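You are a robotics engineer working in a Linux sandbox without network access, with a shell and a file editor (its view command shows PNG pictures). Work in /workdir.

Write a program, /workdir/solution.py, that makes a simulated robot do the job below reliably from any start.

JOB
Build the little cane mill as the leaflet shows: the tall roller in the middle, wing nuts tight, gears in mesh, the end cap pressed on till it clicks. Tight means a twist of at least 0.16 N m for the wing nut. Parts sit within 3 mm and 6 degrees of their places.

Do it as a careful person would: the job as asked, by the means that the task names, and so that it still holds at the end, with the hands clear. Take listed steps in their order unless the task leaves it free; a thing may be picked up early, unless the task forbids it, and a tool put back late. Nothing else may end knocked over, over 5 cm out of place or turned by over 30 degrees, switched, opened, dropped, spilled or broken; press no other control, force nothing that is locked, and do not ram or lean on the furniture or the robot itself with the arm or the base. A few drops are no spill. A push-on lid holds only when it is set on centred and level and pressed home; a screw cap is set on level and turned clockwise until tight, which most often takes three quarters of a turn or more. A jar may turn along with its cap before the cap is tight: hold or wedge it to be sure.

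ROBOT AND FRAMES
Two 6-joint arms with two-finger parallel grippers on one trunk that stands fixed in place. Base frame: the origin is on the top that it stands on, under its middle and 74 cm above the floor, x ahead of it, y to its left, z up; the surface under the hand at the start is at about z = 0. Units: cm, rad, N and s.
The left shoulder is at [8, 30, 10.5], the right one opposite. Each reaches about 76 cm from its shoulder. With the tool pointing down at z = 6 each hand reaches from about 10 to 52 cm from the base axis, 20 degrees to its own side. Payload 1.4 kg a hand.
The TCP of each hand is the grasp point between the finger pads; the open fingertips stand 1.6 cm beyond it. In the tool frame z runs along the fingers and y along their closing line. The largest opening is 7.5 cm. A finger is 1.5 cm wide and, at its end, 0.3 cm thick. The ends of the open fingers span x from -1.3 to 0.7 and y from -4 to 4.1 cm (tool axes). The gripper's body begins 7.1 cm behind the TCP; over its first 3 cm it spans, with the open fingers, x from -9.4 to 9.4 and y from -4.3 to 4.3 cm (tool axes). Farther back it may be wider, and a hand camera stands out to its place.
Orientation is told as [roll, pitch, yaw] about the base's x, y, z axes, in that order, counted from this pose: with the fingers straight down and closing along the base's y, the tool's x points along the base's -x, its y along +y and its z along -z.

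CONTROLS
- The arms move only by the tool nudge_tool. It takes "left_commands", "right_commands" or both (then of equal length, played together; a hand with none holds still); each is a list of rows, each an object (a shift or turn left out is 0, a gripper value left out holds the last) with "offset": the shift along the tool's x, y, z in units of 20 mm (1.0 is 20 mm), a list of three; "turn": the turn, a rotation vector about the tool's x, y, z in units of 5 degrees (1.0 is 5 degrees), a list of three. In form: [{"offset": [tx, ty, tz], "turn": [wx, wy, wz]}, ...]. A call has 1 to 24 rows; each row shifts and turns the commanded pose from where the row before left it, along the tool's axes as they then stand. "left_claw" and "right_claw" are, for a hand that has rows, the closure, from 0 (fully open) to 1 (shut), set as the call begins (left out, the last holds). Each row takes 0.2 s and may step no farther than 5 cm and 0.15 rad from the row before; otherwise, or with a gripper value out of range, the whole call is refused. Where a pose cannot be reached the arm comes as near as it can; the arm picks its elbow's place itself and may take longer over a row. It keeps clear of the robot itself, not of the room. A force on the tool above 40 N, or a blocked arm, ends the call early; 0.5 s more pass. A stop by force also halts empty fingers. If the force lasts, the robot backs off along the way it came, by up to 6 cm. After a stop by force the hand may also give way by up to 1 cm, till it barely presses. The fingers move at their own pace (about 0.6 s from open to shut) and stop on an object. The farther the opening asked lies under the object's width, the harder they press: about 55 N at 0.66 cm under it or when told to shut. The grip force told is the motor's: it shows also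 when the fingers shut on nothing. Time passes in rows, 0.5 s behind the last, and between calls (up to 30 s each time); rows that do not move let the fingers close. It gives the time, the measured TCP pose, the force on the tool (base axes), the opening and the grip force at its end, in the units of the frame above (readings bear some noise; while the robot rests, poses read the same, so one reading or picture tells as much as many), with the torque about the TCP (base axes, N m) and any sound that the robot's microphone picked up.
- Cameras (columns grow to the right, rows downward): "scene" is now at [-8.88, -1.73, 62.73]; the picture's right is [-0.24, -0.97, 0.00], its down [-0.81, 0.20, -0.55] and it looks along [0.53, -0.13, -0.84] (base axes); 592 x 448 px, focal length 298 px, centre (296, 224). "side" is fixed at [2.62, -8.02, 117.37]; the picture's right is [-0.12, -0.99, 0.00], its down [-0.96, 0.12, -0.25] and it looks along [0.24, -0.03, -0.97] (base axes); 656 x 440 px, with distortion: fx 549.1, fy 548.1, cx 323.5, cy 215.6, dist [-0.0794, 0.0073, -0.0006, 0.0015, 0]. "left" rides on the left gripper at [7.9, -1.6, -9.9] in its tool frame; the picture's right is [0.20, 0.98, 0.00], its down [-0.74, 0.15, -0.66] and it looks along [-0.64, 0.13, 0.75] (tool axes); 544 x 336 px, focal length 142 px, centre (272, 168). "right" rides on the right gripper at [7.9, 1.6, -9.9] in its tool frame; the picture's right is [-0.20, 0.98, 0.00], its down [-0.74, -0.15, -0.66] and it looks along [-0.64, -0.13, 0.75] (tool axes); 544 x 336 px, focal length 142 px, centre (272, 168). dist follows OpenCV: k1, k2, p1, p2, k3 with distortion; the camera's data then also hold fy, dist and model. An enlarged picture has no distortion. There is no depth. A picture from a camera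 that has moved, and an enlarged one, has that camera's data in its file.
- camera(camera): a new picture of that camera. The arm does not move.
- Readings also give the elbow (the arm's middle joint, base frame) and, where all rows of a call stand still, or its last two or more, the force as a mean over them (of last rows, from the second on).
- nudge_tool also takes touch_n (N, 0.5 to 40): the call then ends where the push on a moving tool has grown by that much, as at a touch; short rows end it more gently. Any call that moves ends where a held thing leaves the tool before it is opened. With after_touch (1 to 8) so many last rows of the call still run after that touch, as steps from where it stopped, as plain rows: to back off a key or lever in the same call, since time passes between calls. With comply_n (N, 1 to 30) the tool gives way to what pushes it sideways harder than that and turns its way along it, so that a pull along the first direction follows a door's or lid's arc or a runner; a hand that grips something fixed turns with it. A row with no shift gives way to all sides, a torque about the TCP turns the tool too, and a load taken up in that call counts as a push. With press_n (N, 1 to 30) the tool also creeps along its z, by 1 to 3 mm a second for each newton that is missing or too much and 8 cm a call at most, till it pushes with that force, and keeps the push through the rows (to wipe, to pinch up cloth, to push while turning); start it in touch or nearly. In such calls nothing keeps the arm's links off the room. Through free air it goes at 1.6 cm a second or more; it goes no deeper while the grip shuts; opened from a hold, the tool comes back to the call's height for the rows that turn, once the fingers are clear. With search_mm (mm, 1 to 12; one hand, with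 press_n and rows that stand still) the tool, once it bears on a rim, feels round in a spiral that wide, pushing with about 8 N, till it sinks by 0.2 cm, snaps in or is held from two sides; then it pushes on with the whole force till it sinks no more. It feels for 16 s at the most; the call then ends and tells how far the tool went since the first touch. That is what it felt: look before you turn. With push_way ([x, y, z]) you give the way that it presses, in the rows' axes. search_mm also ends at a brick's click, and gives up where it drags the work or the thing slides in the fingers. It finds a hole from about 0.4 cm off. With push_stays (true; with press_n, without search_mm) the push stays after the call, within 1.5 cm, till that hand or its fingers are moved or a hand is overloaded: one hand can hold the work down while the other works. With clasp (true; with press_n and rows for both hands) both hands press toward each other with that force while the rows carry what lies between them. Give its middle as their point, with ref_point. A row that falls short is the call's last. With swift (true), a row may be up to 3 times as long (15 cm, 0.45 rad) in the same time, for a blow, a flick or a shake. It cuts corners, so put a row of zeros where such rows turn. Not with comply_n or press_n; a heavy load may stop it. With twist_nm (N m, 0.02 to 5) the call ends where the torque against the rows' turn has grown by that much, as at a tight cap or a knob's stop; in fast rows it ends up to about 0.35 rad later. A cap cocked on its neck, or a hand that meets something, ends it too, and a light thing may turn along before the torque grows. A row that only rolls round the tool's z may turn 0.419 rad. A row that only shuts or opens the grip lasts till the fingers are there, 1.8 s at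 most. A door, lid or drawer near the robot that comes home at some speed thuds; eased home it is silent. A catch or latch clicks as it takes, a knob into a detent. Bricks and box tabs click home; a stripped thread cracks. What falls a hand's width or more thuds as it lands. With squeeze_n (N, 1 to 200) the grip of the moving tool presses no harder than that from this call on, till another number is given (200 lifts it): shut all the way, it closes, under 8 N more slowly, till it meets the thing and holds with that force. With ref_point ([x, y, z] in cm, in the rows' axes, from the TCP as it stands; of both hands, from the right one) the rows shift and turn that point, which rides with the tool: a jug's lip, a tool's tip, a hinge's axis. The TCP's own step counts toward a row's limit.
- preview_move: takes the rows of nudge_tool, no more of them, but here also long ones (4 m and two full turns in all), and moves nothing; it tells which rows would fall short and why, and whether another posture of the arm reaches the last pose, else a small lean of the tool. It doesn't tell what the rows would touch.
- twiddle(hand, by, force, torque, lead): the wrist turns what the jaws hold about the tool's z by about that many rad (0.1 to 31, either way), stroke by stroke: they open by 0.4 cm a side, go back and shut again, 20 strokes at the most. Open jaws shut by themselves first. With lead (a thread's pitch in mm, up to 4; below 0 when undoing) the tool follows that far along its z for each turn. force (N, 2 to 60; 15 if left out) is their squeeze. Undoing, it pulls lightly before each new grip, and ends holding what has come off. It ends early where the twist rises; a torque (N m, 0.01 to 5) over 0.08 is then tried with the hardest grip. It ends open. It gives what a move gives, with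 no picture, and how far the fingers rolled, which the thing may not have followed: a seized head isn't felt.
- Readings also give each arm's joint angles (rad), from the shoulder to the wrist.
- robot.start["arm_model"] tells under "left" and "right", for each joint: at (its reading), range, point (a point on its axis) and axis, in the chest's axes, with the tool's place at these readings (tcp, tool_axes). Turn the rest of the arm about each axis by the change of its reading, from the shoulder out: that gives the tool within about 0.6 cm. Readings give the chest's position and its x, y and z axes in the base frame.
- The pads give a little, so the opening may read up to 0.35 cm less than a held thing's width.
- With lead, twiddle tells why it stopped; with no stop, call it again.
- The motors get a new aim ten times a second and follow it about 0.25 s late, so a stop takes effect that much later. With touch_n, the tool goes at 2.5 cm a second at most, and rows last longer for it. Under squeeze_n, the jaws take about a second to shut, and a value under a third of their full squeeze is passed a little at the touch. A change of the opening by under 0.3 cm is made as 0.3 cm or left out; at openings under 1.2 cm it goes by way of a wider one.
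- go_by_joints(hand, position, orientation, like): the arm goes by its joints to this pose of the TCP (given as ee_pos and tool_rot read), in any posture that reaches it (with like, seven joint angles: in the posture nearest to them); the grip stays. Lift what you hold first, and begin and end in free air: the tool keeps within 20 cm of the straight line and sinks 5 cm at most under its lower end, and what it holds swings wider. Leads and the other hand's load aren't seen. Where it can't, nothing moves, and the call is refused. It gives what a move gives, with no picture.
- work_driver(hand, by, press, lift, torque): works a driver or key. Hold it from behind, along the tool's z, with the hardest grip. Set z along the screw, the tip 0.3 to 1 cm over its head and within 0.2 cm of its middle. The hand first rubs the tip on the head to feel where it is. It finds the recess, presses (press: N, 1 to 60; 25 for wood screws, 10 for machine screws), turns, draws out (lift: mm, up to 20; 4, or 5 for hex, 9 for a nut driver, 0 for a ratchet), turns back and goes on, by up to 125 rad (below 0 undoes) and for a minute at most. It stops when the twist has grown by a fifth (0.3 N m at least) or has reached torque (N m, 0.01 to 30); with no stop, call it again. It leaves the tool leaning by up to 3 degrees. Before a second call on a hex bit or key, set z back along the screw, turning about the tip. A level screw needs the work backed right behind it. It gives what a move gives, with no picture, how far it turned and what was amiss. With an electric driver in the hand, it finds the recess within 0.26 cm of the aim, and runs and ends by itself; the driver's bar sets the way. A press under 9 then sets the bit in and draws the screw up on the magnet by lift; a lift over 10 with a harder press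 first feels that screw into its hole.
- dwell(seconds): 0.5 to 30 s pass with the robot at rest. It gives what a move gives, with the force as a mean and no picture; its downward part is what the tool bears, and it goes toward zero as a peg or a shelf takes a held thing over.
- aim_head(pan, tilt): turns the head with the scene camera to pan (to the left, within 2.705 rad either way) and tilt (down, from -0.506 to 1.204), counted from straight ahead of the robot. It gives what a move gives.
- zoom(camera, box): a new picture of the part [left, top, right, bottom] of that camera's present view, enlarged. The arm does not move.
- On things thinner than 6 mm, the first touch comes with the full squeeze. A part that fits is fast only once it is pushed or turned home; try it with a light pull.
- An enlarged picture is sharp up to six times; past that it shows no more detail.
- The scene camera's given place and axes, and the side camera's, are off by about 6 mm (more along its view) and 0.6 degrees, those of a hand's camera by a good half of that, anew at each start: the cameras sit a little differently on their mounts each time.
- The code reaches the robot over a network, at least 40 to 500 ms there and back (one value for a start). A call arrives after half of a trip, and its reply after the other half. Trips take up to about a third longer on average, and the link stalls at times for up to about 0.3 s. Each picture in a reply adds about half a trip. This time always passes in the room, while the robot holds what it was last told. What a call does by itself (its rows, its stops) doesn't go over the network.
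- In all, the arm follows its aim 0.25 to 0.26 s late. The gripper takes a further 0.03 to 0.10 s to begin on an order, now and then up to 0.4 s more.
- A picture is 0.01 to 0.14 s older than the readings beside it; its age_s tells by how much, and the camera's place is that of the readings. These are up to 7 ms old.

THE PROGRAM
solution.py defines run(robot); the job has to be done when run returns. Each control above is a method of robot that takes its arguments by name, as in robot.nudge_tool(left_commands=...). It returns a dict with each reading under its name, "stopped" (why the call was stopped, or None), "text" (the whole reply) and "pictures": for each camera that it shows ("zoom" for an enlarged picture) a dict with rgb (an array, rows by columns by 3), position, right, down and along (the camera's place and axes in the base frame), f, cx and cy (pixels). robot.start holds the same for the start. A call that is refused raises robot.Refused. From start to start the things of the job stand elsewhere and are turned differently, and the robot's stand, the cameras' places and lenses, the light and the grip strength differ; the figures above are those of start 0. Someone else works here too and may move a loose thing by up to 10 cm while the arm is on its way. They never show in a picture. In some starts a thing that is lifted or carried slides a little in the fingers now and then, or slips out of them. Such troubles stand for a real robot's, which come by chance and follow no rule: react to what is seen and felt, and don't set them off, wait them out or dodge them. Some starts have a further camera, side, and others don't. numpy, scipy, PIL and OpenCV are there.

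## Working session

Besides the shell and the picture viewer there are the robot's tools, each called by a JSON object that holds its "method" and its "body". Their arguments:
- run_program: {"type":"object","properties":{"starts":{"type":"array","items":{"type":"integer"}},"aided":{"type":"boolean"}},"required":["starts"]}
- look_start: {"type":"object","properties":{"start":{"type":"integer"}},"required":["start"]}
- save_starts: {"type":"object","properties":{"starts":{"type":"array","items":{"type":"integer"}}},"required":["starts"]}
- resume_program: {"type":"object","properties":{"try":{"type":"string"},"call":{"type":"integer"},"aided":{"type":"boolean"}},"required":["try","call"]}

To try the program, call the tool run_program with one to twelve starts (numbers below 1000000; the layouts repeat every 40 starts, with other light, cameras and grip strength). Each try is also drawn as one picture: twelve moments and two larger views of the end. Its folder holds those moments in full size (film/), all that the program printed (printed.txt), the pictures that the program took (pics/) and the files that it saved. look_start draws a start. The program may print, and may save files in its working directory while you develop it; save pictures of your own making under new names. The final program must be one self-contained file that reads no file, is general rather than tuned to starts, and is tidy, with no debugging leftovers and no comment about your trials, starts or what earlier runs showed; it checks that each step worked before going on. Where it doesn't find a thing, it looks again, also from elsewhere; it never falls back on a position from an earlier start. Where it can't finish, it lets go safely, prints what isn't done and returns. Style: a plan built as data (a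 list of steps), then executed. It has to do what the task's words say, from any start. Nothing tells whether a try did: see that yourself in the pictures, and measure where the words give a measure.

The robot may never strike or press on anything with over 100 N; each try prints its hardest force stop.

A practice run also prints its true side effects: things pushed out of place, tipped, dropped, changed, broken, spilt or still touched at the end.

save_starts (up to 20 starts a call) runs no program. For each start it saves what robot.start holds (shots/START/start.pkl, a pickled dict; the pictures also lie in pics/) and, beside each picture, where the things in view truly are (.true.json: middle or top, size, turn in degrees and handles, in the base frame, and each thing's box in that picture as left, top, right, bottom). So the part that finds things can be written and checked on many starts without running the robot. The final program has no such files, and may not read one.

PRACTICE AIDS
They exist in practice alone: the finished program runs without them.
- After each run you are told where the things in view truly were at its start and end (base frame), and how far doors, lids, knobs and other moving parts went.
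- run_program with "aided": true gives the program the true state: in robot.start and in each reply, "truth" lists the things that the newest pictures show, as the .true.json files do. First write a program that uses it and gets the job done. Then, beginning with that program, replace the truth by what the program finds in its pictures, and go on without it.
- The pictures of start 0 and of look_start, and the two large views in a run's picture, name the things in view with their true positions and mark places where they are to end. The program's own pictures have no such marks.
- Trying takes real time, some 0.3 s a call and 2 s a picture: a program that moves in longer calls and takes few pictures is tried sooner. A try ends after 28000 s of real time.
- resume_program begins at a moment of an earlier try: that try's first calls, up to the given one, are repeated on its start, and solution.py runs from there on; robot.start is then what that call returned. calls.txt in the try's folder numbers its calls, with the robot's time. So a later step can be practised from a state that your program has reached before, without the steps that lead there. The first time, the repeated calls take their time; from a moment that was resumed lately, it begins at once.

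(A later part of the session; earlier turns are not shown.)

```bash
cd /workdir && wc -l src/*.py && cat src/e_arm.py
```

```text
   181 src/a_geo.py
   156 src/b_shape.py
   264 src/c_fit.py
   274 src/d_kit.py
   310 src/e_arm.py
   185 src/f_world.py
   396 src/g_eyes.py
   274 src/h_plan.py
    40 src/i_steps.py
   415 src/j_hands.py
   303 src/k_build.py
  2798 total


# ---------------------------------------------------------------- the hands' and arms' bodies

OPEN = 7.5
FINGERTIP = np.array([0.0, 0.0, 1.6])
CAMERA_BOX = {"left": (8.25, -1.7, -10.3), "right": (8.25, 1.7, -10.3)}
PARKED = {"left": [(1.9, -0.1, 1.75, 0.95, 0, 0), (1.0, -0.5, 1.2, 1.2, 0, 0)],
          "right": [(-2.35, 0.2, 1.55, 0.9, 0, 0), (-1.2, -0.5, 1.2, 1.2, 0, 0)]}


def finger_thickness(z):
    return float(np.interp(z, [-4.5, -2.0, 0.0, 1.6], [2.4, 1.4, 0.7, 0.3]))


def finger_shape(sign):
    """A finger in the tool's frame, with its pad at y = 0."""
    s = Shape(0.3)
    for outline in ([(0.65, 1.6), (-0.7, 1.6), (-4.5, -2.4), (-4.5, -6.3), (0.9, -6.3)],
                    [(-4.5, -2.4), (-9.5, -4.5), (-9.5, -6.3), (-4.5, -6.3)]):
        s.block([(x, 0, z) for x, z in outline], [(x, sign * finger_thickness(z), z) for x, z in outline], False)
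    return s.finish()


def palm_shape():
    s = Shape(0.3)
    s.box(-9.6, 1.0, -4.4, 4.4, -8.3, -5.3, False)
    s.drum(3.1, -19.0, -8.3, (-HAND_OFFSET, 0))
    return s.finish()


FINGER_SHAPES, PALM_SHAPE = {sign: finger_shape(sign) for sign in (1, -1)}, palm_shape()


def hand_covers(T, opening):
    fingers = [(shape, T @ pose(Y * sign * opening / 2)) for sign, shape in FINGER_SHAPES.items()]
    return fingers + [(PALM_SHAPE, T)]


@lru_cache(maxsize=None)
def hand_balls(side, opening):
    """Balls (x, y, z, radius) that fill a hand, in the tool's frame."""
    balls = []
    for z in (1.42, 1.0, 0.55, 0.05, -0.5, -1.15, -1.9, -2.75, -3.7, -4.7):
        r = finger_thickness(z) / 2
        back = np.interp(z, [-4.5, -2.4, 1.6], [-9.5, -4.5, -0.7]) + 1.1 * r
        for x in np.linspace(back, 0.7 - 0.8 * r, min(6, round((0.7 - back) / 0.45))):
            balls += [(x, sign * (opening / 2 + r), z, r) for sign in (1, -1)]
    balls += [(x, y, -7.0, 2.0) for x in np.linspace(-8.2, -0.4, 5) for y in (-3.1, -1.0, 1.0, 3.1)]
    balls += [(-HAND_OFFSET, 0, z, 3.5) for z in (-10, -13, -16)] + [(-8, 0, -9.5, 2.0)]
    balls += [(*p, 1.2) for p in np.linspace((-0.5, 0, -11.5), CAMERA_BOX[side], 7)[:-1]]
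    return np.array(balls + [(*CAMERA_BOX[side], 2.2)])


def link_ends(points, axes):
    """The thick parts of an arm as (from, to, radius)."""
    base, shoulder, elbow, bend, wrist = (points[..., i, :] for i in range(5))
    motor = wrist - 7.0 * axes[..., 4, :]
    return [(base - 8 * Z, shoulder, 4.5), (shoulder, elbow, 4.2), (elbow, bend, 4.2), (bend, motor, 3.8),
            (wrist, motor, 3.3)]


def line_distance(pts, a, b):
    off, along = pts - a, b - a
    share = np.clip((off * along).sum(-1) / (along * along).sum(-1), 0, 1)
    return np.linalg.norm(off - share[..., None] * along, axis=-1)


def body_clearance(side, points, axes, T, opening):
    """For postures of an arm in the base frame, how far its hand keeps from that arm, the foot plates and the parked arm."""
    finger = np.array([(-0.1, -0.2, 0.1, 1.8), (-3.7, 1.3, -2.7, 1.2), (-0.2, 1.4, -5.7, 2.1), (-6.5, 1.0, -6.5, 2.8)])
    balls = np.vstack([finger + (0, opening / 2, 0, 0), (-7.2, 1.6, -8.3, 3.5), (-1.7, 1.2, -8.3, 3.7)])
    balls = np.vstack([balls, balls * (1, -1, 1, 1), (*CAMERA_BOX[side][:2], -11.0, 2.0)])
    pts = balls[:, :3] @ T[:, :3, :3].transpose(0, 2, 1) + T[:, None, :3, 3]
    other = "left" if side == "right" else "right"
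    shoulder, elbow, parked = points[:, 1:2], points[:, 2:3], chain(other, PARKED[other][0])[0][1:3]
    gaps = [np.linalg.norm(np.maximum(abs(pts - base + 6 * Z) - (1.3, 7.9, 0), 0), axis=-1) - 2.3 for base in ARM_BASE.values()]
    gaps = np.min(gaps + [line_distance(pts, shoulder, elbow) - 4.1, line_distance(pts, *parked) - 5.2], 0) - balls[:, 3]
    wrist = np.stack([points[:, 3], points[:, 4], points[:, 4] - 7.0 * axes[:, 4]], 1)
    return np.hstack([gaps, np.linalg.norm(pts[:, -1:] - shoulder, axis=-1) - 7.4, line_distance(wrist, *parked) - 9.0]).min(1)


# ---------------------------------------------------------------- an arm: its errors and its moves

ERROR_SIZES = np.r_[[0.7] * 3, [0.8 * DEG] * 3, [2.0 * DEG] * 6, [0.28, 0.28, 0.38], [0.35 * DEG] * 3, [0.5 * DEG] * 3]
STIFFNESS = np.array([300.0, 350.0, 220.0, 17.0, 10.0, 10.0])


class Trouble(Exception):
    """A step went otherwise than planned."""


class Link:
    """The robot, with its latest readings and the number of clicks that it has heard."""

    def __init__(self, robot):
        self.robot, self.last, self.clicks = robot, robot.start, 0

    def call(self, name, **arguments):
        try:
            reply = getattr(self.robot, name)(**arguments)
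        except self.robot.Refused as refusal:
            raise Trouble(f"{name} was refused: {refusal}") from refusal
        if "left_ee_pos" in reply:
            self.last = reply
        self.clicks += bool(re.search(r"heard:.*(snap|click)", reply["text"]))
        return reply


@dataclass(eq=False)
class Sight:
    """By a view taken at the readings q, the camera was at C; cov is the doubt of that, as a twist round `about`."""
    view: View
    q: np.ndarray
    C: np.ndarray
    about: np.ndarray
    cov: np.ndarray
    score: float


def rows_through(poses):
    steps = [inv(A) @ B for A, B in zip(poses, poses[1:])]
    return [{"offset": (D[:3, 3] / 2).tolist(), "turn": (rotvec(D) / (5 * DEG)).tolist()} for D in steps]


class Arm:
    """One arm. Its methods take true poses in the world; the readings differ from those by
    errors of its stand, joints and camera mount, which it learns from pictures of the mill."""

    def __init__(self, link, side):
        self.link, self.side = link, side
        self.stand, self.bias = np.eye(4), np.eye(4)
        self.drawn_mount = inv(self.read()) @ camera_pose(link.robot.start["pictures"][side])
        self.errors, self.caution = np.zeros(len(ERROR_SIZES)), 0.0
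        self.held, self.in_hand, self.held_width, self.sent = None, None, 0.0, self.read()

    # ---- where it is

    def read(self):
        return read_pose(self.link.last, self.side)

    @property
    def q(self):
        return joints_for(self.side, self.read())[0]

    @property
    def opening(self):
        return float(self.link.last[self.side + "_grip_width"])

    @property
    def base(self):
        e = self.errors
        return self.bias @ self.stand @ shifted(turned(np.eye(4), e[3:6], ARM_BASE[self.side]), e[:3])

    @property
    def mount(self):
        return self.drawn_mount @ pose(self.errors[12:15], rot(self.errors[15:18]))

    def _slack(self, q):
        """By how much the true joint angles exceed the readings: offsets, and sag under the arm's weight."""
        lean = np.sin(np.cumsum(q[..., 1:4], -1) - [0, FOREARM_BEND, FOREARM_BEND])
        load = np.cumsum((lean * [1.0, 0.6, 0.2])[..., ::-1], -1)[..., ::-1]
        slack = np.broadcast_to(self.errors[6:12], q.shape).copy()
        slack[..., 1:4] += load * self.errors[18:21]
        return slack

    def chain(self, q):
        points, axes, T = chain(self.side, q + self._slack(q))
        base = self.base
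        return apply(base, points), axes @ base[:3, :3].T, base @ T

    def tool_at(self, q):
        return self.chain(np.asarray(q, float))[2]

    @property
    def tool(self):
        return self.tool_at(self.q)

    def joints(self, T):
        """The readings at which the tool has these poses, and how far inside the limits they lie."""
        true, room = joints_for(self.side, inv(self.base) @ T)
        q = true - self._slack(true - self._slack(true))
        room = np.minimum(room, np.minimum(q - JOINT_LOW, JOINT_HIGH - q).min(-1))
        return q, np.minimum(room, q[..., 2] - FOREARM_BEND - 0.25)

    def room(self, q, opening):
        """How far the hand keeps from the robot itself: truly, and by the readings, which the robot's own guard goes by."""
        (points, axes, T), back = self.chain(q), inv(self.stand)
        truly = body_clearance(self.side, apply(back, points), axes @ back[:3, :3].T, back @ T, opening) + 0.2
        return np.minimum(truly, body_clearance(self.side, *chain(self.side, q), opening)) - self.caution

    def covers(self, whole=True):
        """The arm, or only what its own camera may see of it, as things that hide others in a picture."""
        points, axes, T = self.chain(self.q)
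        links = Shape()
        for a, b, r in link_ends(points, axes)[:None if whole else 2]:
            along = 0.8 * r * unit(b - a)
            links.rod(a - along, b + along, r + 0.8)
        if whole:
            box = apply(T, CAMERA_BOX[self.side])
            links.rod(apply(T, (-1, 0, -11.5)), box, 1.0)
            links.rod(box - 1.6 * T[:3, 2], box + 1.6 * T[:3, 2], 1.8)
        return [(links.finish(), np.eye(4))] + hand_covers(T, self.opening)

    def seen_at(self, T):
        """Take in where the tool truly is; this holds for the poses near by."""
        self.bias = T @ inv(self.tool) @ self.bias

    def camera_at(self, q):
        return self.tool_at(q) @ self.mount

    def learn(self, sights):
        """Fit the errors to some sights. Returns how far each then disagrees, in units of its doubt."""
        qs, seen, abouts = (np.array([getattr(sight, name) for sight in sights]) for name in ("q", "C", "about"))
        floor = np.diag([0.06] * 3 + [0.12 * DEG] * 3) ** 2
        whiten, unseen = np.linalg.inv(np.linalg.cholesky([sight.cov + floor for sight in sights])), np.linalg.inv(seen)

        def misfits(x):
            self.errors = x * ERROR_SIZES
            D = self.camera_at(qs) @ unseen
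            shift = np.einsum("nij,nj->ni", D[:, :3, :3], abouts) + D[:, :3, 3] - abouts
            return np.einsum("nij,nj->ni", whiten, np.hstack([shift, Rotation.from_matrix(D[:, :3, :3]).as_rotvec()]))

        def softened(x):
            each = misfits(x)
            return np.r_[(each / (1 + (each ** 2).mean(1, keepdims=True) / 4) ** 0.25).ravel(), x]

        return np.sqrt((misfits(optimize.least_squares(softened, self.errors / ERROR_SIZES, max_nfev=15).x) ** 2).mean(1))

    # ---- moving

    def aim(self, q, force=0.0):
        """The poses to command for these readings. The joints give way under the held part's weight,
        and under the force with which it is to press down."""
        points, axes, T = chain(self.side, q)
        if not self.held:
            return T
        centre = T[..., :3, :] @ np.r_[apply(self.in_hand, self.held.kind.centre), 1.0]
        torques = (cross((centre[..., None, :] - points) / 100, Z * (force - self.held.kind.weight)) * axes).sum(-1)
        return chain(self.side, q - torques / STIFFNESS)[2]

    def send(self, rows, opening=None, **options):
        """Play rows; returns the last reply. Ends at the first call that is stopped."""
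        if opening is not None:
            options[self.side + "_claw"] = float(np.clip(1 - opening / OPEN, 0, 1))
        for first in range(0, len(rows), 24):
            reply = self.link.call("nudge_tool", **{self.side + "_commands": rows[first:first + 24]}, **options)
            if "robot's body" in reply["text"]:
                self.caution += 0.3
                raise Trouble(f"the {self.side} hand came too near its own arm")
            if reply["stopped"]:
                break
        return reply

    def play(self, poses, opening=None, **options):
        """Command these poses, going on from the last one commanded."""
        rows, self.sent = rows_through([self.sent, *poses]), poses[-1]
        reply = self.send(rows, opening, **options)
        if reply["stopped"]:
            self.sent = self.aim(self.q)
        return reply

    def follow(self, path, pace=1.0):
        """Go along a path of joint readings, slower near its ends and corners."""
        self.sent, poses = self.aim(path[0]), []
        for a, b in zip(path, path[1:]):
            T = chain(self.side, np.linspace(a, b, 41))[2]
            turn = Rotation.from_matrix(T[:-1, :3, :3].transpose(0, 2, 1) @ T[1:, :3, :3]).magnitude()
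            effort = np.maximum(np.linalg.norm(np.diff(T[:, :3, 3], axis=0), axis=1) / 4.2, turn / 0.14)
            done = np.r_[0, np.cumsum(effort / pace + 1e-9)]
            count = math.ceil(done[-1] + 1.0)
            speed = np.minimum(np.minimum(np.arange(count) + 1, np.arange(count, 0, -1)) / 2, 1)
            shares = np.interp(np.cumsum(speed) / speed.sum() * done[-1], done, np.linspace(0, 1, 41))
            poses += list(self.aim(a + np.outer(shares, b - a)))
        reply = self.play(poses)
        if reply["stopped"] or gap(self.read(), chain(self.side, path[-1])[2])[0] > 2.5:
            raise Trouble(f"the {self.side} arm fell short of its way ({reply['stopped']})")

    def reach(self, *targets, force=0.0, step=1.5, **options):
        """Command straight lines through true poses. What the hand touches holds it back like a spring."""
        poses, A, pushed = [], self.tool, self.sent
        for B in targets:
            far, turn = np.maximum(gap(A, B), gap(pushed, self.aim(self.joints(B)[0], force)))
            shares = np.linspace(0, 1, max(1, math.ceil(max(far / step, turn / 0.11))) + 1)[1:]
            line = self.aim(self.joints(np.array([blend(A, B, s) for s in shares]))[0], force)
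            lag = pushed @ inv(self.aim(self.joints(A)[0], force))
            poses += [blend(lag @ T, T, s) for T, s in zip(line, shares)]
            A, pushed = B, poses[-1]
        return self.play(poses, **options)

    def glide(self, *targets, **options):
        """Go through true poses in free air, making up for what the hand is off by now."""
        self.sent = self.aim(self.q)
        return self.reach(*targets, **options)

    def settle(self, T, within=0.06, tries=3):
        """Correct the pose till the readings agree with T."""
        for _ in range(tries):
            far, turn = gap(self.tool, T)
            if far < within and turn < 5 * within * DEG + 0.2 * DEG:
                return
            self.glide(T)

    def sweep(self, poses, opening, **options):
        """Set the fingers, and once they are there go through true poses, one to a row."""
        self.sent = self.aim(self.q)
        return self.play([self.sent] * 3 + list(self.aim(self.joints(np.array(poses))[0])), opening, **options)

    def set_opening(self, opening, **options):
        return self.send([{}], opening, **options)
```

```bash
cd /workdir && cat src/f_world.py
```

```text
# ---------------------------------------------------------------- what stands where, and room to move

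FAR = 3.0


@dataclass(eq=False)
class Part:
    """A part at T. Once it is built in it has a seat, and may be known by a finer shape than its kind's.
    Misses are the hands and tool poses with which it has been gripped in vain; home is where it was last taken from."""
    kind: Kind
    T: np.ndarray
    seat: np.ndarray = None
    detail: Shape = None
    misses: tuple = ()
    home: np.ndarray = None
    tight: bool = False

    @property
    def middle(self):
        return apply(self.T, self.kind.middle)

    @property
    def tilt(self):
        return angle_between(self.T[:3, 2], Z)


class World:
    def __init__(self):
        self.parts, self.lost, self.leads, self.arms, self.mill = [], [], [], {}, np.eye(4)
        self.board, self.stand = (BOARD_SHAPE, np.eye(4)), []
        self.bystanders = [self.board]

    def lose(self, part):
        self.parts.remove(part)
        self.lost.append(part)

    def with_parts(self, parts):
        other = copy.copy(self)
        other.parts = parts
        return other

    def move_mill(self, T):
        for part in self.seated():
            part.T, part.seat = T @ inv(self.mill) @ part.T, T @ inv(self.mill) @ part.seat
        self.mill = T

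    def seated(self, *kinds):
        return [p for p in self.parts if p.seat is not None and (not kinds or p.kind in kinds)]

    def seated_at(self, seat, *kinds):
        return min(self.seated(*kinds), key=lambda p: np.linalg.norm(p.seat[:2, 3] - seat[:2, 3]))

    def loose(self, kind=None):
        return [p for p in self.parts if p.seat is None and (kind is None or p.kind is kind)]

    def missing(self, kinds=KINDS):
        return [kind for kind in kinds if sum(p.kind is kind for p in self.parts) < kind.count]

    def open_leads(self, kinds):
        """Where the pictures have hinted at a missing part, the likeliest first."""
        leads = []
        for _, part in sorted(self.leads, key=lambda lead: -lead[0]):
            if part.kind in self.missing(kinds) and all(np.linalg.norm(part.middle - p.middle) > 1.5 for p in self.parts + leads):
                leads.append(part)
        return leads

    def set_stand(self, T):
        """Place the robot, whose own base frame has the pose T."""
        trunk = Shape()
        trunk.rod((0, 0, 0), (0, 0, 10), 6.0)
        trunk.rod((0, 0, 8), (-10, 0, 70), 4.0)
        for shoulder in ARM_BASE.values():
            trunk.rod(shoulder * (1, 1, 0), shoulder + 4 * Z, 4.5)
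        self.stand = [(trunk.finish(), T)]
        for arm in self.arms.values():
            arm.stand = T

    def solids(self, without=(), fixtures=True):
        """Everything but the arms, as (shape, pose) pairs."""
        held = [arm.held for arm in self.arms.values()]
        parts = [(p.kind.solid, p.T) for p in self.parts if p not in without and p not in held]
        return parts + [(FOOT_SHAPE, self.mill)] + self.bystanders if fixtures else parts

    def covers(self, without=()):
        return self.solids(without) + [(SLAB_SHAPE, np.eye(4))]

    def distance(self, pts, solids, reach=FAR):
        return np.minimum(ground_distance(pts), self.distance_to(pts, solids, reach))

    @staticmethod
    def distance_to(pts, solids, reach=FAR):
        """How far points (n, 3) lie from the solids; true up to `reach` (a number, or one for each)."""
        best = np.full(len(pts), 99.0)
        if not len(pts):
            return best
        low, high, most = pts.min(0), pts.max(0), np.max(reach)
        reach = np.broadcast_to(reach, len(pts))
        for shape, T in solids:
            centre, half = apply(T, shape.centre), np.abs(T[:3, :3]) @ shape.half
            if (centre + half + most < low).any() or (centre - half - most > high).any():
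                continue
            near = np.flatnonzero(pts[:, 2] < centre[2] + half[2] + reach)
            for axis in (1, 0):
                near = near[abs(pts[near, axis] - centre[axis]) < half[axis] + reach[near]]
            for some in np.array_split(near, len(near) // 20000 + 1) if len(near) else ():
                best[some] = np.minimum(best[some], shape.distance(apply(inv(T), pts[some])))
        return best

    def clearance(self, T, balls, solids, reach=FAR):
        """For each pose (n, 4, 4) of a set of balls, the least gap between them and the solids."""
        pts = balls[:, :3] @ T[:, :3, :3].transpose(0, 2, 1) + T[:, None, :3, 3]
        radii = np.tile(balls[:, 3], len(T))
        gaps = self.distance(pts.reshape(-1, 3), solids, radii + reach) - radii
        return np.minimum(gaps.reshape(len(T), len(balls)).min(1, initial=reach), reach)

    def arm_clearance(self, arm, q, opening, without=(), load=None, reach=FAR):
        """For readings (n, 6), the least gap round the arm, its hand and the balls that it carries."""
        points, axes, T = arm.chain(q)
        solids = self.solids(without) + self.stand
        balls = hand_balls(arm.side, round(opening, 1))
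        gaps = self.clearance(T, balls if load is None else np.vstack([balls, load]), solids, reach)
        for (a, b, r), count in zip(link_ends(points, axes)[2:], (5, 3, 3)):
            pts = np.linspace(a, b, count).reshape(-1, 3)
            gaps = np.minimum(gaps, self.distance(pts, solids, r + reach).reshape(count, len(q)).min(0) - r)
        return np.minimum(gaps, arm.room(q, opening))

    @staticmethod
    def load_of(arm):
        """Balls round the part that an arm holds, in the tool's frame."""
        skin = apply(arm.in_hand, arm.held.kind.skin[::2]) if arm.held else np.zeros((0, 3))
        return np.column_stack([skin, np.full(len(skin), 0.1)])

    def find_path(self, arm, goal):
        """Joint readings from where the arm is to the goal, clear of everything."""
        start, opening, load, rng = arm.q, arm.opening, self.load_of(arm), np.random.default_rng(1)
        ends = np.array([start, goal])
        end_gaps, end_places = self.arm_clearance(arm, ends, opening, load=load), arm.tool_at(ends)[:, :3, 3]

        def length(path):
            return float(np.linalg.norm(np.diff(path, axis=0) * [45, 45, 35, 20, 18, 8], axis=1).sum())

        def room_to_spare(q):
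            away = np.linalg.norm(arm.tool_at(q)[:, None, :3, 3] - end_places, axis=-1)
            needed = np.minimum((end_gaps - 0.2 * abs(end_gaps) - 0.1 + growth * away).min(1), margin)
            return self.arm_clearance(arm, q, opening, load=load) - needed

        def free(a, b):
            q = np.linspace(a, b, math.ceil(length([a, b])) + 2)
            return room_to_spare(q[len(q) // 8::len(q) // 4 + 1]).min() > 0 and room_to_spare(q).min() > 0

        def onward(path, spread):
            """Steps up or aside from the end of a path, those that gain the most room first."""
            q, T = path[-1], arm.tool_at(path[-1])
            lifted, room = arm.joints(np.array([shifted(T, Z * height) for height in (2.5, 5, 8, 12)]))
            lifts = rng.uniform(0, 1 + 3 * spread, (24, 1)) * [0, -0.5, -0.2, 0.1, 0, 0]
            vias = np.clip(q + lifts + rng.normal(0, spread, (24, 6)), JOINT_LOW + 0.1, JOINT_HIGH - 0.1)
            vias = np.vstack([lifted[room > 0.03], vias[vias[:, 2] > 0.6]])
            gains = 25 * self.arm_clearance(arm, vias, opening, load=load) + 10 * spread * arm.tool_at(vias)[:, 2, 3].clip(0, 35)
            return [(length(path + [via]) - gain, path + [via]) for via, gain in zip(vias, gains)]

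        def grown(paths, spread):
            some = paths[:1] + paths[1:][-6::2] + [paths[i] for i in rng.integers(0, len(paths), len(paths) // 10)]
            longer = sorted((pair for path in some for pair in onward(path, spread)), key=lambda pair: pair[0])
            return list(itertools.islice((path for _, path in longer[:40] if free(*path[-2:])), 6))

        def straightened(path):
            for i in range(1, len(path) - 1):
                if free(path[i - 1], path[i + 1]):
                    return straightened(path[:i] + path[i + 1:])
            return path

        for growth, margin, rounds in ((0.3, 2.2, 1), (0.12, 1.5, 1), (0.04, 0.8, 3)):
            firsts, lasts = [[start]], [[goal]]
            for spread in (None, *(0.04, 0.15, 0.3, 0.45) * rounds):
                known = len(firsts), len(lasts)
                if spread:
                    firsts, lasts = firsts + grown(firsts, spread), lasts + grown(lasts, spread)
                pairs = [(a, b) for i, a in enumerate(firsts) for j, b in enumerate(lasts)
                         if not spread or i >= known[0] or j >= known[1]]
                for a, b in sorted(pairs, key=lambda ab: length(ab[0] + ab[1][::-1]))[:200]:
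                    if free(a[-1], b[-1]):
                        return straightened(a + b[::-1])
        raise Trouble(f"no free way for the {arm.side} arm")
```

```bash
cd /workdir && cat src/j_hands.py
```

```text
# ---------------------------------------------------------------- picking up and putting down

CLEAR, FAINT = 0.33, 0.24
LOOKOUTS = np.array([(x, y, 0.0) for x in (-14, 14) for y in (-36, -14, 14, 36)])


class Hands:
    """What the arms can do with any part."""

    def __init__(self, robot):
        self.link, self.world = Link(robot), World()
        self.world.arms = {side: Arm(self.link, side) for side in ("left", "right")}
        self.eyes = Eyes(self.link, self.world)

    # ---- getting about

    def clear_the_view(self):
        """Raise both hands from where they start and swing them aside."""
        for arm in self.world.arms.values():
            T = arm.tool
            outward = unit((T[:3, 3] - ARM_BASE[arm.side]) * (1, 1, 0))
            arm.glide(shifted(turned(T, cross(outward, Z) * 25 * DEG, T[:3, 3]), Z * 10), step=3.0)
            arm.follow([arm.q, np.array(PARKED[arm.side][0])])

    def park(self, arm, which=0):
        goal = np.array(PARKED[arm.side][which])
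        if abs(arm.q - goal).max() > 0.1:
            arm.follow(self.world.find_path(arm, goal))
            arm.bias = np.eye(4)

    def reopen(self, arm, opening):
        """Set the empty fingers; where they might touch something meanwhile, first go part of the way to the parking place."""
        def room(q):
            return np.min([self.world.arm_clearance(arm, q, between) for between in np.linspace(arm.opening, opening, 4)], 0)

        if abs(opening - arm.opening) < 0.15:
            return
        if room(arm.q[None])[0] < 0.6:
            path = self.world.find_path(arm, np.array(PARKED[arm.side][0]))
            for i, leg in enumerate(np.linspace(path[:-1], path[1:], 40, axis=1)):
                clear = leg[room(leg) > 1.2]
                if len(clear):
                    arm.follow(path[:i + 1] + [clear[0]])
                    break
        arm.set_opening(opening)

    def travel(self, arm, T, opening=None):
        for other in self.world.arms.values():
            if other is not arm and not other.held:
                self.park(other)
        if opening:
            self.reopen(arm, opening)
        if gap(arm.tool, T)[0] > 8:
            arm.bias = np.eye(4)
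        q, room = arm.joints(T)
        if room < 0:
            raise Trouble(f"the {arm.side} arm doesn't reach there")
        arm.follow(self.world.find_path(arm, q), 0.7 if arm.held else 1.0)
        arm.settle(T, 0.25, 1)

    # ---- looking

    def scenery(self, point, without=()):
        """The shapes by which a hand near this point tells where it is."""
        if abs(point[1]) > HOLDERS[0][1] - 2:
            return [self.world.board]
        return [(FOOT_SHAPE, self.world.mill)] + [(p.detail or p.kind.shape, p.T) for p in self.world.seated() if p not in without]

    def viewpoints(self, arm, point):
        """Postures in which the hand's camera has a point before it, and the room round the arm in each."""
        q = np.random.default_rng(2).uniform([-2.2, -0.6, 0.6, -0.3, -0.8, -1.7], [2.2, 1.3, 2.4, 1.4, 0.8, 1.7], (45000, 6))
        tools = arm.tool_at(q)
        seen = np.linalg.inv(tools @ arm.mount)[:, :3] @ np.r_[point, 1]
        far = np.linalg.norm(seen, axis=1)
        good = (far > 20) & (far < 36) & (abs(seen[:, 0]) < 0.7 * seen[:, 2]) & (tools[:, 2, 2] < -0.45)
        q = q[good & (seen[:, 1] < -0.05 * seen[:, 2]) & (seen[:, 1] > -0.75 * seen[:, 2])][:600]
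        return q, self.world.arm_clearance(arm, q, OPEN, reach=9.0) if len(q) else np.zeros(0)

    def look_down_on(self, point):
        """Take a hand to where its camera has a steep, clear view of a point. Returns that arm, or None."""
        options = []
        for arm in self.world.arms.values():
            q, gaps = self.viewpoints(arm, point)
            q = q[(gaps > 4) & (arm.tool_at(q)[:, 2, 3] > 17)]
            for posture, eye in zip(q, arm.camera_at(q)[:, :3, 3]):
                options.append((unit(eye - point)[2] - 0.01 * np.linalg.norm(eye - point), arm, posture))
        if not options:
            return None
        _, arm, posture = max(options, key=lambda option: option[0])
        self.travel(arm, arm.tool_at(posture))
        return arm

    def look_past_arms(self, parkings):
        for which in parkings:
            if self.world.missing():
                for arm in self.world.arms.values():
                    self.park(arm, which)
                self.eyes.survey(self.eyes.tiles(), self.eyes.shoot_fixed)

    def look_closely(self, kinds):
        """Look for the missing parts of these kinds with the hands' cameras: where they may be, then all round."""
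        eyes, world = self.eyes, self.world
        for lead in world.open_leads(kinds)[:5]:
            arm = self.look_down_on(lead.middle) if world.missing([lead.kind]) else None
            if arm:
                eyes.name_part(next(group for group in SEARCHES if lead.kind in group), eyes.close_ups(arm), lead.middle)
        for point in [part.middle * (1, 1, 0) for part in world.lost[-1:]] + list(LOOKOUTS):
            arm = self.look_down_on(point) if world.missing(kinds) else None
            if arm:
                eyes.survey([eyes.shoot(arm.side, point, 38.0)], eyes.close_ups(arm))
        for lead in world.open_leads(kinds):
            if world.missing([lead.kind]):
                world.parts.append(lead)
        world.leads = []

    def locate_camera(self, arm, view, q, spread):
        wrist, covers = arm.chain(q)[0][4], self.world.solids(fixtures=False)
        camera = Unknown(arm.camera_at(q), spread, 3.3 * spread, about=wrist)
        fit = Fit([Sighting(view, shape, [T], [camera], covers) for shape, T in ((FOOT_SHAPE, self.world.mill), (BOARD_SHAPE, np.eye(4)))],
                  [camera]).hunt((1.0, 0.5, 0.2, 0.05, 0.0, 0.0), round(3 + 6 * spread))
        say("cal", arm.side, np.round(fit.support, 2), fit.counts, camera.T[:3, 3] - camera.guess[:3, 3], "%.2f" % (gap(camera.T, camera.guess)[1] / DEG))  # DEV
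        show("cal", fit)  # DEV
        return Sight(view, q, camera.T, wrist, fit.doubt(camera), fit.score * (fit.counts[0] > 150))

    def reconcile(self, arm, sights):
        """Fit each view anew, starting from what the others tell. Returns the sights that agree."""
        for i, sight in enumerate(sights):
            arm.learn([other for other in sights if other is not sight and other.score > CLEAR])
            sights[i] = max(sight, self.locate_camera(arm, sight.view, sight.q, 0.5), key=lambda one: one.score)
        clear = [sight for sight in sights if sight.score > CLEAR]
        say("misfits", arm.learn(clear))  # DEV
        return [sight for sight, misfit in zip(clear, arm.learn(clear)) if misfit < 2.5]

    def calibrate(self, arm):
        """Look at the mill from several postures, to learn where the hand truly is."""
        q, gaps = self.viewpoints(arm, 3.0 * Z)
        sights, good = [], []
        while len(good) < 6 and len(sights) < 12:
            spread = [1.3, 0.9, 0.7, 0.6, 0.5, 0.5][len(good)]
            choice = q[gaps >= min(3.0 + 4.0 * spread, np.sort(gaps)[-12])]
            novelty = [np.linalg.norm((choice - sight.q) * [2, 1.5, 1.5, 1.5, 1.5, 0.7], axis=1) for sight in sights]
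            merit = np.min(novelty, 0) if sights else -np.linalg.norm(choice - np.median(choice, 0), axis=1)
            self.travel(arm, arm.tool_at(choice[merit.argmax()]))
            sights.append(self.locate_camera(arm, self.eyes.shoot(arm.side, 3.0 * Z, 30.0), arm.q, spread))
            good = [sight for sight in sights if sight.score > CLEAR]
            if len(good) >= 6:
                good = self.reconcile(arm, sights)
            if good:
                arm.learn(good)
        say("errors", arm.errors / ERROR_SIZES)  # DEV
        if len(good) < 4:
            raise Trouble(f"the {arm.side} hand's camera doesn't make out the mill")

    def sight_loose(self, arm, part):
        """Look at a part from over it, and put right both its pose and the hand's. Returns whether it lies as was thought."""
        kind, world = part.kind, self.world
        covers, size = world.covers([part]), 2 * min(kind.shape.radius, 6.5) + 3
        near, far = self.eyes.shoot(arm.side, part.middle, size), self.eyes.shoot_fixed(part.middle, 2 * kind.shape.radius + 4)
        place = Unknown(part.T, 0.15, min(3.0, 10 / kind.shape.radius), about=part.middle)
        tool, cameras = Unknown(arm.tool, 0.3, 0.4), [Unknown(view.C, 0.05, 0.001) for view in far]
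        close = Sighting(near, kind.shape, [place], [tool, arm.mount], covers)
        distant = [Sighting(view, kind.shape, [place], [camera], covers) for view, camera in zip(far, cameras)]
        Fit(distant, [place]).run((1.0, 0.2, 0.0))
        Fit([close], [tool]).hunt((1.3, 0.6, 0.2, 0.0), 4, 0.5)
        fit = Fit([close] + distant, [place, tool] + cameras).run((0.3, 0.1, 0.0, 0.0))
        say("sight", kind.name, np.round(fit.support, 2), fit.counts, "part", place.T[:3, 3] - part.T[:3, 3], "tool", tool.T[:3, 3] - arm.tool[:3, 3])  # DEV
        show("sight", fit)  # DEV
        if fit.score > CLEAR and gap(tool.T, arm.tool)[0] < 1.0:
            part.T = place.T
            arm.seen_at(tool.T)
            return True
        self.find_again(arm, part)
        world.parts[-1].misses = part.misses + ((arm.side, arm.tool),)
        return False

    def find_again(self, arm, part):
        self.world.lose(part)
        if not self.eyes.name_part([part.kind], self.eyes.close_ups(arm), part.middle):
            raise Trouble(f"the {part.kind.name} is no longer where it was")

    def fit_scene(self, arm, views, part, place, at_mill, loose=(), doubt=1.0, least=CLEAR):
        """Fit a part's place (in the hand if it is held), at the mill also the hand's pose and those of the parts
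        that sit loosely there. Returns how well the hand's camera sees the part, and how well it or else the fixed
        cameras see where the hand is."""
        tool, covers = Unknown(arm.tool, 0.25 * doubt, 0.4 * doubt), self.world.covers([part])
        links, solid = ([tool, place], arm.tool @ place.T) if part is arm.held else ([place], place.T)
        fixed = {view: Unknown(view.C, 0.1 if at_mill else 0.04, 0.001) for view in views if view.camera != arm.side}
        eyes = {view: [fixed[view]] if view in fixed else [tool, arm.mount] for view in views}
        wobbly = [Unknown(p.seat, 0.03, [0.7, 0.7, 2.0]) for p in loose]
        scenery = [(shape, T, T) for shape, T in self.scenery(solid[:3, 3], [part, *loose])]
        scenery += [(p.detail or p.kind.shape, p.T, unknown) for p, unknown in zip(loose, wobbly)]
        around = [Sighting(view, shape, [link], eyes[view], [c for c in covers if c[1] is not T] + [(part.kind.solid, solid)], 300)
                  for view in views for shape, T, link in scenery if at_mill]
        around = [s for s in around if len(s.trace()[1]) > 15]
        itself = [Sighting(view, part.kind.shape, links, eyes[view], covers) for view in views]
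        for group, unknown in ((around, tool), (itself, place)):
            if any(s.view not in fixed for s in group):
                Fit([s for s in group if s.view not in fixed], [unknown]).hunt((1.0, 0.4, 0.1, 0.0), 4, 0.4)
        blind = at_mill and sum(len(s.trace()[1]) for s in around if s.view not in fixed) < 120
        fit = Fit(itself + around, [tool, place, *fixed.values(), *wobbly]).run((0.5, 0.15, 0.0, 0.0)[1 - blind:])
        seen = [fit.score_of([s for s in group if s.view not in fixed]) for group in (itself, around)]
        if blind:
            seen[1] = min(fit.score_of([s for s in group if s.view in fixed]) for group in (itself, around))
        say("held" if part is arm.held else "seen", part.kind.name, np.round(seen, 2), np.round(fit.support[:len(itself)], 2), fit.counts[:len(itself)], "place", (place.T @ pose(part.kind.middle) - place.guess @ pose(part.kind.middle))[:3, 3], rotvec(inv(place.guess) @ place.T) / DEG, "tool", tool.T[:3, 3] - arm.tool[:3, 3], "%.1f" % (gap(tool.T, arm.tool)[1] / DEG))  # DEV
        show("held", fit)  # DEV
        if seen[1] > least:
            arm.seen_at(tool.T)
            for p, unknown in zip(loose, wobbly):
                p.T = unknown.T
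        return seen

    def sight_held(self, arm, at_mill=False, loose=(), doubt=1.0):
        """Look at the held part, to put right how it lies in the hand."""
        self.check_grip(arm)
        part, kind = arm.held, arm.held.kind
        T, size = arm.tool @ arm.in_hand, min(kind.shape.radius, 6.0)
        end, middle = T[:3, 3], apply(T, kind.middle)
        spans = [(end, 6.0), ((end + middle) / 2, 12 + 2 * size)] if at_mill else [(middle, 2 * size + 3)]
        views = [self.eyes.shoot(arm.side, *span) for span in spans] + self.eyes.shoot_fixed(middle, 2 * kind.shape.radius + 8)
        tries = [(doubt, 0, CLEAR), (2.0, 0, CLEAR), (4.0, 0, CLEAR)] + [(2.0, pivot, CLEAR + 0.05) for pivot in (18, -18, 36, -36, 54, -54)]
        for wider, pivot, least in tries + [(doubt, 0, FAINT)]:
            grip = Unknown(turned(arm.in_hand, Y * pivot * DEG, 0.5 * Z), 0.15 * wider, 3.0 * wider, about=0.5 * Z)
            seen = self.fit_scene(arm, views, part, grip, at_mill, loose, min(wider, 2.5), least)
            if min(seen[:1 + at_mill]) > least:
                arm.in_hand = grip.T
                part.T = arm.tool @ arm.in_hand
                return
        raise Trouble(f"the {kind.name} in the hand can't be made out")

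    def sight_seated(self, arm, part, turn=2.0):
        """Look at a part in the mill. Returns its pose as seen, or None."""
        size = part.kind.shape.radius
        views = [self.eyes.shoot(arm.side, part.middle, 2 * min(size, 6.0) + 8)] + self.eyes.shoot_fixed(part.middle, 2 * size + 8)
        for wider in (1.0, 3.0):
            place = Unknown(part.T, 0.12 * wider, [1.5 * wider, 1.5 * wider, turn * wider], about=part.middle)
            if self.fit_scene(arm, views, part, place, True, doubt=min(wider, 2.0))[0] > CLEAR:
                return place.T
        return None

    # ---- taking and letting go

    def widest(self, arm, T, width, part):
        """How far the fingers can open round a part, with the tool at T."""
        q = arm.joints(np.array([T, T @ pose(-Z * APPROACH / 2)]))[0]
        openings = [min(OPEN, round(width + play, 1)) for play in (1.8, 1.4, 1.0, LEAST_PLAY)]
        gaps = [self.world.arm_clearance(arm, q, opening, [part], reach=0.5).min() for opening in openings]
        return next(opening for opening, room in zip(openings, gaps) if room > min(0.3, gaps[-1] - 0.03))

    def pick_up(self, route):
        """Grip and lift a part. Returns False where the grip has to be chosen anew."""
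        arm, part = route.arm, route.part
        part.T = route.start
        opening = self.widest(arm, part.T @ route.grip, route.width, part)
        self.travel(arm, part.T @ route.grip @ pose(-Z * APPROACH), opening)
        if not self.sight_loose(arm, part):
            return False
        T = part.T @ route.grip
        if self.world.arm_clearance(arm, arm.joints(T[None])[0], opening, [part])[0] < -0.12:
            return False
        arm.glide(T @ pose(-Z * 2.5))
        arm.settle(T @ pose(-Z * 2.5), 0.1, 2)
        reply = arm.glide(T, step=0.6, touch_n=12)
        arm.settle(T, 0.08, 2)
        if part.kind is NUT and abs(part.tilt - 90 * DEG) < 15 * DEG:
            arm.reach(shifted(T, -Z * (self.world.clearance(T[None], hand_balls(arm.side, opening), [])[0] + 0.15)), step=0.3)
        say("at grip", reply["stopped"], (inv(T) @ arm.tool)[:3, 3], "open %.2f/%.2f" % (arm.opening, opening), reply[arm.side + "_ft_force"])  # DEV
        reply = arm.set_opening(0.0)
        say("gripped %.2f of %.2f" % (arm.opening, route.width), reply[arm.side + "_gripper_force"], reply[arm.side + "_ft_force"])  # DEV
        on_corners = part.kind is GEAR and arm.opening > HUB_FLATS + 0.17
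        if on_corners or not -0.45 < arm.opening - route.width < 0.25:
            arm.set_opening(opening)
            arm.glide(T @ pose(-Z * APPROACH))
            if on_corners:
                part.T = part.T @ spin(30 * DEG)
                return False
            part.misses += ((arm.side, T),)
            raise Trouble(f"the grip on the {part.kind.name} missed")
        arm.held, arm.in_hand, arm.held_width, part.home = part, inv(route.grip), arm.opening, part.T
        T, arm.sent = arm.tool, arm.read()
        reply = arm.reach(T, shifted(T, Z * 1.0), shifted(T, Z * 3.2), step=0.7)
        say("lifted", reply[arm.side + "_ft_force"], "%.2f" % arm.opening, arm.tool[:3, 3] - T[:3, 3], (arm.q - arm.joints(shifted(T, Z * 3.2))[0]) / DEG)  # DEV
        arm.settle(shifted(T, Z * 3.2), 0.3, 2)
        self.check_grip(arm)
        return True

    def shove(self, parts):
        """Slide one of these parts with the fingertips to where it is easier to grip."""
        options = [option for part in parts if part.kind.shape.radius < 4.5 for option in shoves(self.world, part)]
        if not options:
            raise Trouble(f"no {parts[0].kind.name} is within reach")
        _, arm, part, start, move = max(options, key=lambda option: option[0])
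        say("shove", arm.side, part.middle, move, "lean %.0f" % (angle_between(start[:3, 2], -Z) / DEG), ["%.1f" % o[0] for o in options])  # DEV
        before = part.middle
        self.travel(arm, shifted(start, 3 * Z), SHOVE_OPENING)
        if self.sight_loose(arm, part):
            start = shifted(start, (part.middle - before) * (1, 1, 0))
            arm.glide(start, step=0.6, touch_n=12)
            arm.settle(start, 0.1, 2)
            arm.glide(shifted(start, move), step=0.4, touch_n=15)
            way, T = unit(move), arm.tool
            part.T = shifted(part.T, way * max((T - start)[:3, 3] @ way - 0.8, 0))
            arm.glide(shifted(T, -0.7 * way), shifted(T, 3 * Z - 0.7 * way), step=0.6)
            self.find_again(arm, part)

    def check_grip(self, arm):
        if arm.opening < arm.held_width - 0.25:
            part, arm.held = arm.held, None
            part.T = arm.tool @ arm.in_hand
            self.world.lose(part)
            raise Trouble(f"the {part.kind.name} slipped out of the fingers")

    def carry(self, route):
        """Bring the held part over the next spot of its route. Returns that spot and the part's pose there."""
        arm = route.arm
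        self.sight_held(arm)
        for _ in range(3):
            grip = arm.in_hand
            spot, T = route.next_spot(inv(grip))
            self.travel(arm, station(T, *spot.way[-1]) @ inv(grip))
            self.sight_held(arm)
            if alike(grip, arm.in_hand):
                return spot, T
        raise Trouble(f"the {route.part.kind.name} keeps shifting in the fingers")

    def let_go(self, arm):
        part, T = arm.held, arm.tool
        part.T, arm.held = T @ arm.in_hand, None
        arm.reach(T, step=0.6)
        arm.set_opening(self.widest(arm, T, arm.held_width + 0.15, part))
        say("opened", (inv(T) @ arm.tool)[:3, 3], rotvec(inv(T) @ arm.tool) / DEG)  # DEV
        arm.glide(T @ pose(-Z * APPROACH), step=1.0)

    def move_part(self, arm, T):
        A = arm.tool @ arm.in_hand
        shares = np.linspace(0, 1, 2 + int(gap(A, T)[1] / 0.1))[1:]
        arm.glide(*[blend(A, T, s) @ inv(arm.in_hand) for s in shares], step=0.6)
        arm.settle(T @ inv(arm.in_hand), 0.08, 2)
        arm.held.T = arm.tool @ arm.in_hand

    def line_up(self, arm, seat, entry, aside=0.0, loose=(), aim=None):
        """Bring the held part straight over a seat, till its end is about to enter. Returns the seat as it was seen."""
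        kind = arm.held.kind
        for look in range(6):
            self.sight_held(arm, True, loose, 1.0 if look == 0 else 0.5)
            T, seat = arm.held.T, aim() if aim else seat
            if kind.turns == 24:
                seat = seat @ spin(rotvec(inv(seat) @ T)[2])
            off, allowed = inv(shifted(seat, aside)) @ T, 0.11 + 0.02 * look
            say("  off", off[:3, 3] - Z * entry, rotvec(off) / DEG)  # DEV
            tilt, turn = angle_between(off[:3, 2], Z), abs(rotvec(off)[2])
            true = tilt < min(1.5 * DEG, allowed / kind.shape.half[:2].max()) and turn < (allowed / 12 if kind is BRIDGE else 3 * DEG)
            if math.hypot(*off[:2, 3]) < allowed and true and off[2, 3] < entry + 0.55:
                break
            if math.hypot(*off[:2, 3]) > 2.5 or tilt > 14 * DEG:
                raise Trouble(f"the {kind.name} has shifted in the fingers")
            self.move_part(arm, shifted(seat, aside + Z * (entry + 0.3)))
        return seat

    def height_over(self, arm, seat):
        arm.held.T = arm.tool @ arm.in_hand
        return arm.held.T[2, 3] - seat[2, 3]

    def lower(self, arm, seat, ledges=(), most=12.0, twist=0.0, firm=3.0):
        """Let the held part down till it bears on something with the most force allowed, or lightly on its seat.
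        Returns how far short of the seat it stays."""
        height, force, arm.sent = self.height_over(arm, seat), 0.0, arm.aim(arm.q)
        for _ in range(40):
            stride = 0.15 if force else min([1.2] + [max(height - ledge + 0.35, 0.5) for ledge in ledges if height > ledge - 0.2])
            goal = shifted(seat, Z * max(height - stride, -0.1))
            turns = np.array([1, -1, 0]) * twist * min(4 * force / most, 3) if force and twist and height > 0.3 else (0,)
            reply = arm.reach(*[goal @ spin(turn) @ inv(arm.in_hand) for turn in turns], force=force, step=0.4)
            asked, before, height = height - goal[2, 3] + seat[2, 3], height, self.height_over(arm, seat)
            say("   down %.0f" % force, arm.held.T[:3, 3] - seat[:3, 3], rotvec(arm.held.T @ inv(seat)) / DEG, reply[arm.side + "_ft_force"], extra(reply))  # DEV
            self.check_grip(arm)
            if height < -0.2 or height < 0.25 and force >= firm or force >= most and before - height < 0.1:
                break
            if height < 0.15 or before - height < max(0.55 * asked, 0.1):
                force += 3.0
            elif before - height > 0.3:
                force = 0.0
        return height

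    def put_in(self, arm, seat, ledges, loose=(), aim=None, **how):
        """Line the held part up and lower it into its seat; where it catches, lift it and try a little aside."""
        for attempt in range(6):
            aside = 0.17 * (attempt > 1) * rot(Z * attempt * 2.4) @ X
            seen = self.line_up(arm, seat, ledges[0], aside, loose, aim)
            checkpoint(self, "lined", arm.side, seen, ledges)  # DEV
            if self.lower(arm, shifted(seen, aside), ledges, **how) < 0.3:
                return seen
            arm.reach(shifted(arm.tool, Z * (ledges[0] + 0.8 - self.height_over(arm, seat))), step=0.5)
        raise Trouble(f"the {arm.held.kind.name} doesn't go in")

    def set_down(self, arm, spot, T):
        """Let the held part go at a spot on its way."""
        part = arm.held
        if spot.socket:
            self.put_in(arm, T, (2.0,))
        else:
            self.lower(arm, T, most=3.0)
        self.let_go(arm)
        part.T = spot.rest.T

    def rise(self, arm):
        """Draw the hand and what it holds straight up, out of whatever it is in."""
        for _ in range(8):
            goal = shifted(arm.tool, Z * 1.6)
            q, room = arm.joints(goal)
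            if room < 0 or arm.room(q[None], arm.opening)[0] < 0:
                return
            if self.world.arm_clearance(arm, arm.q[None], arm.opening, load=self.world.load_of(arm))[0] > 0.4:
                return
            arm.glide(goal, step=0.6)
```

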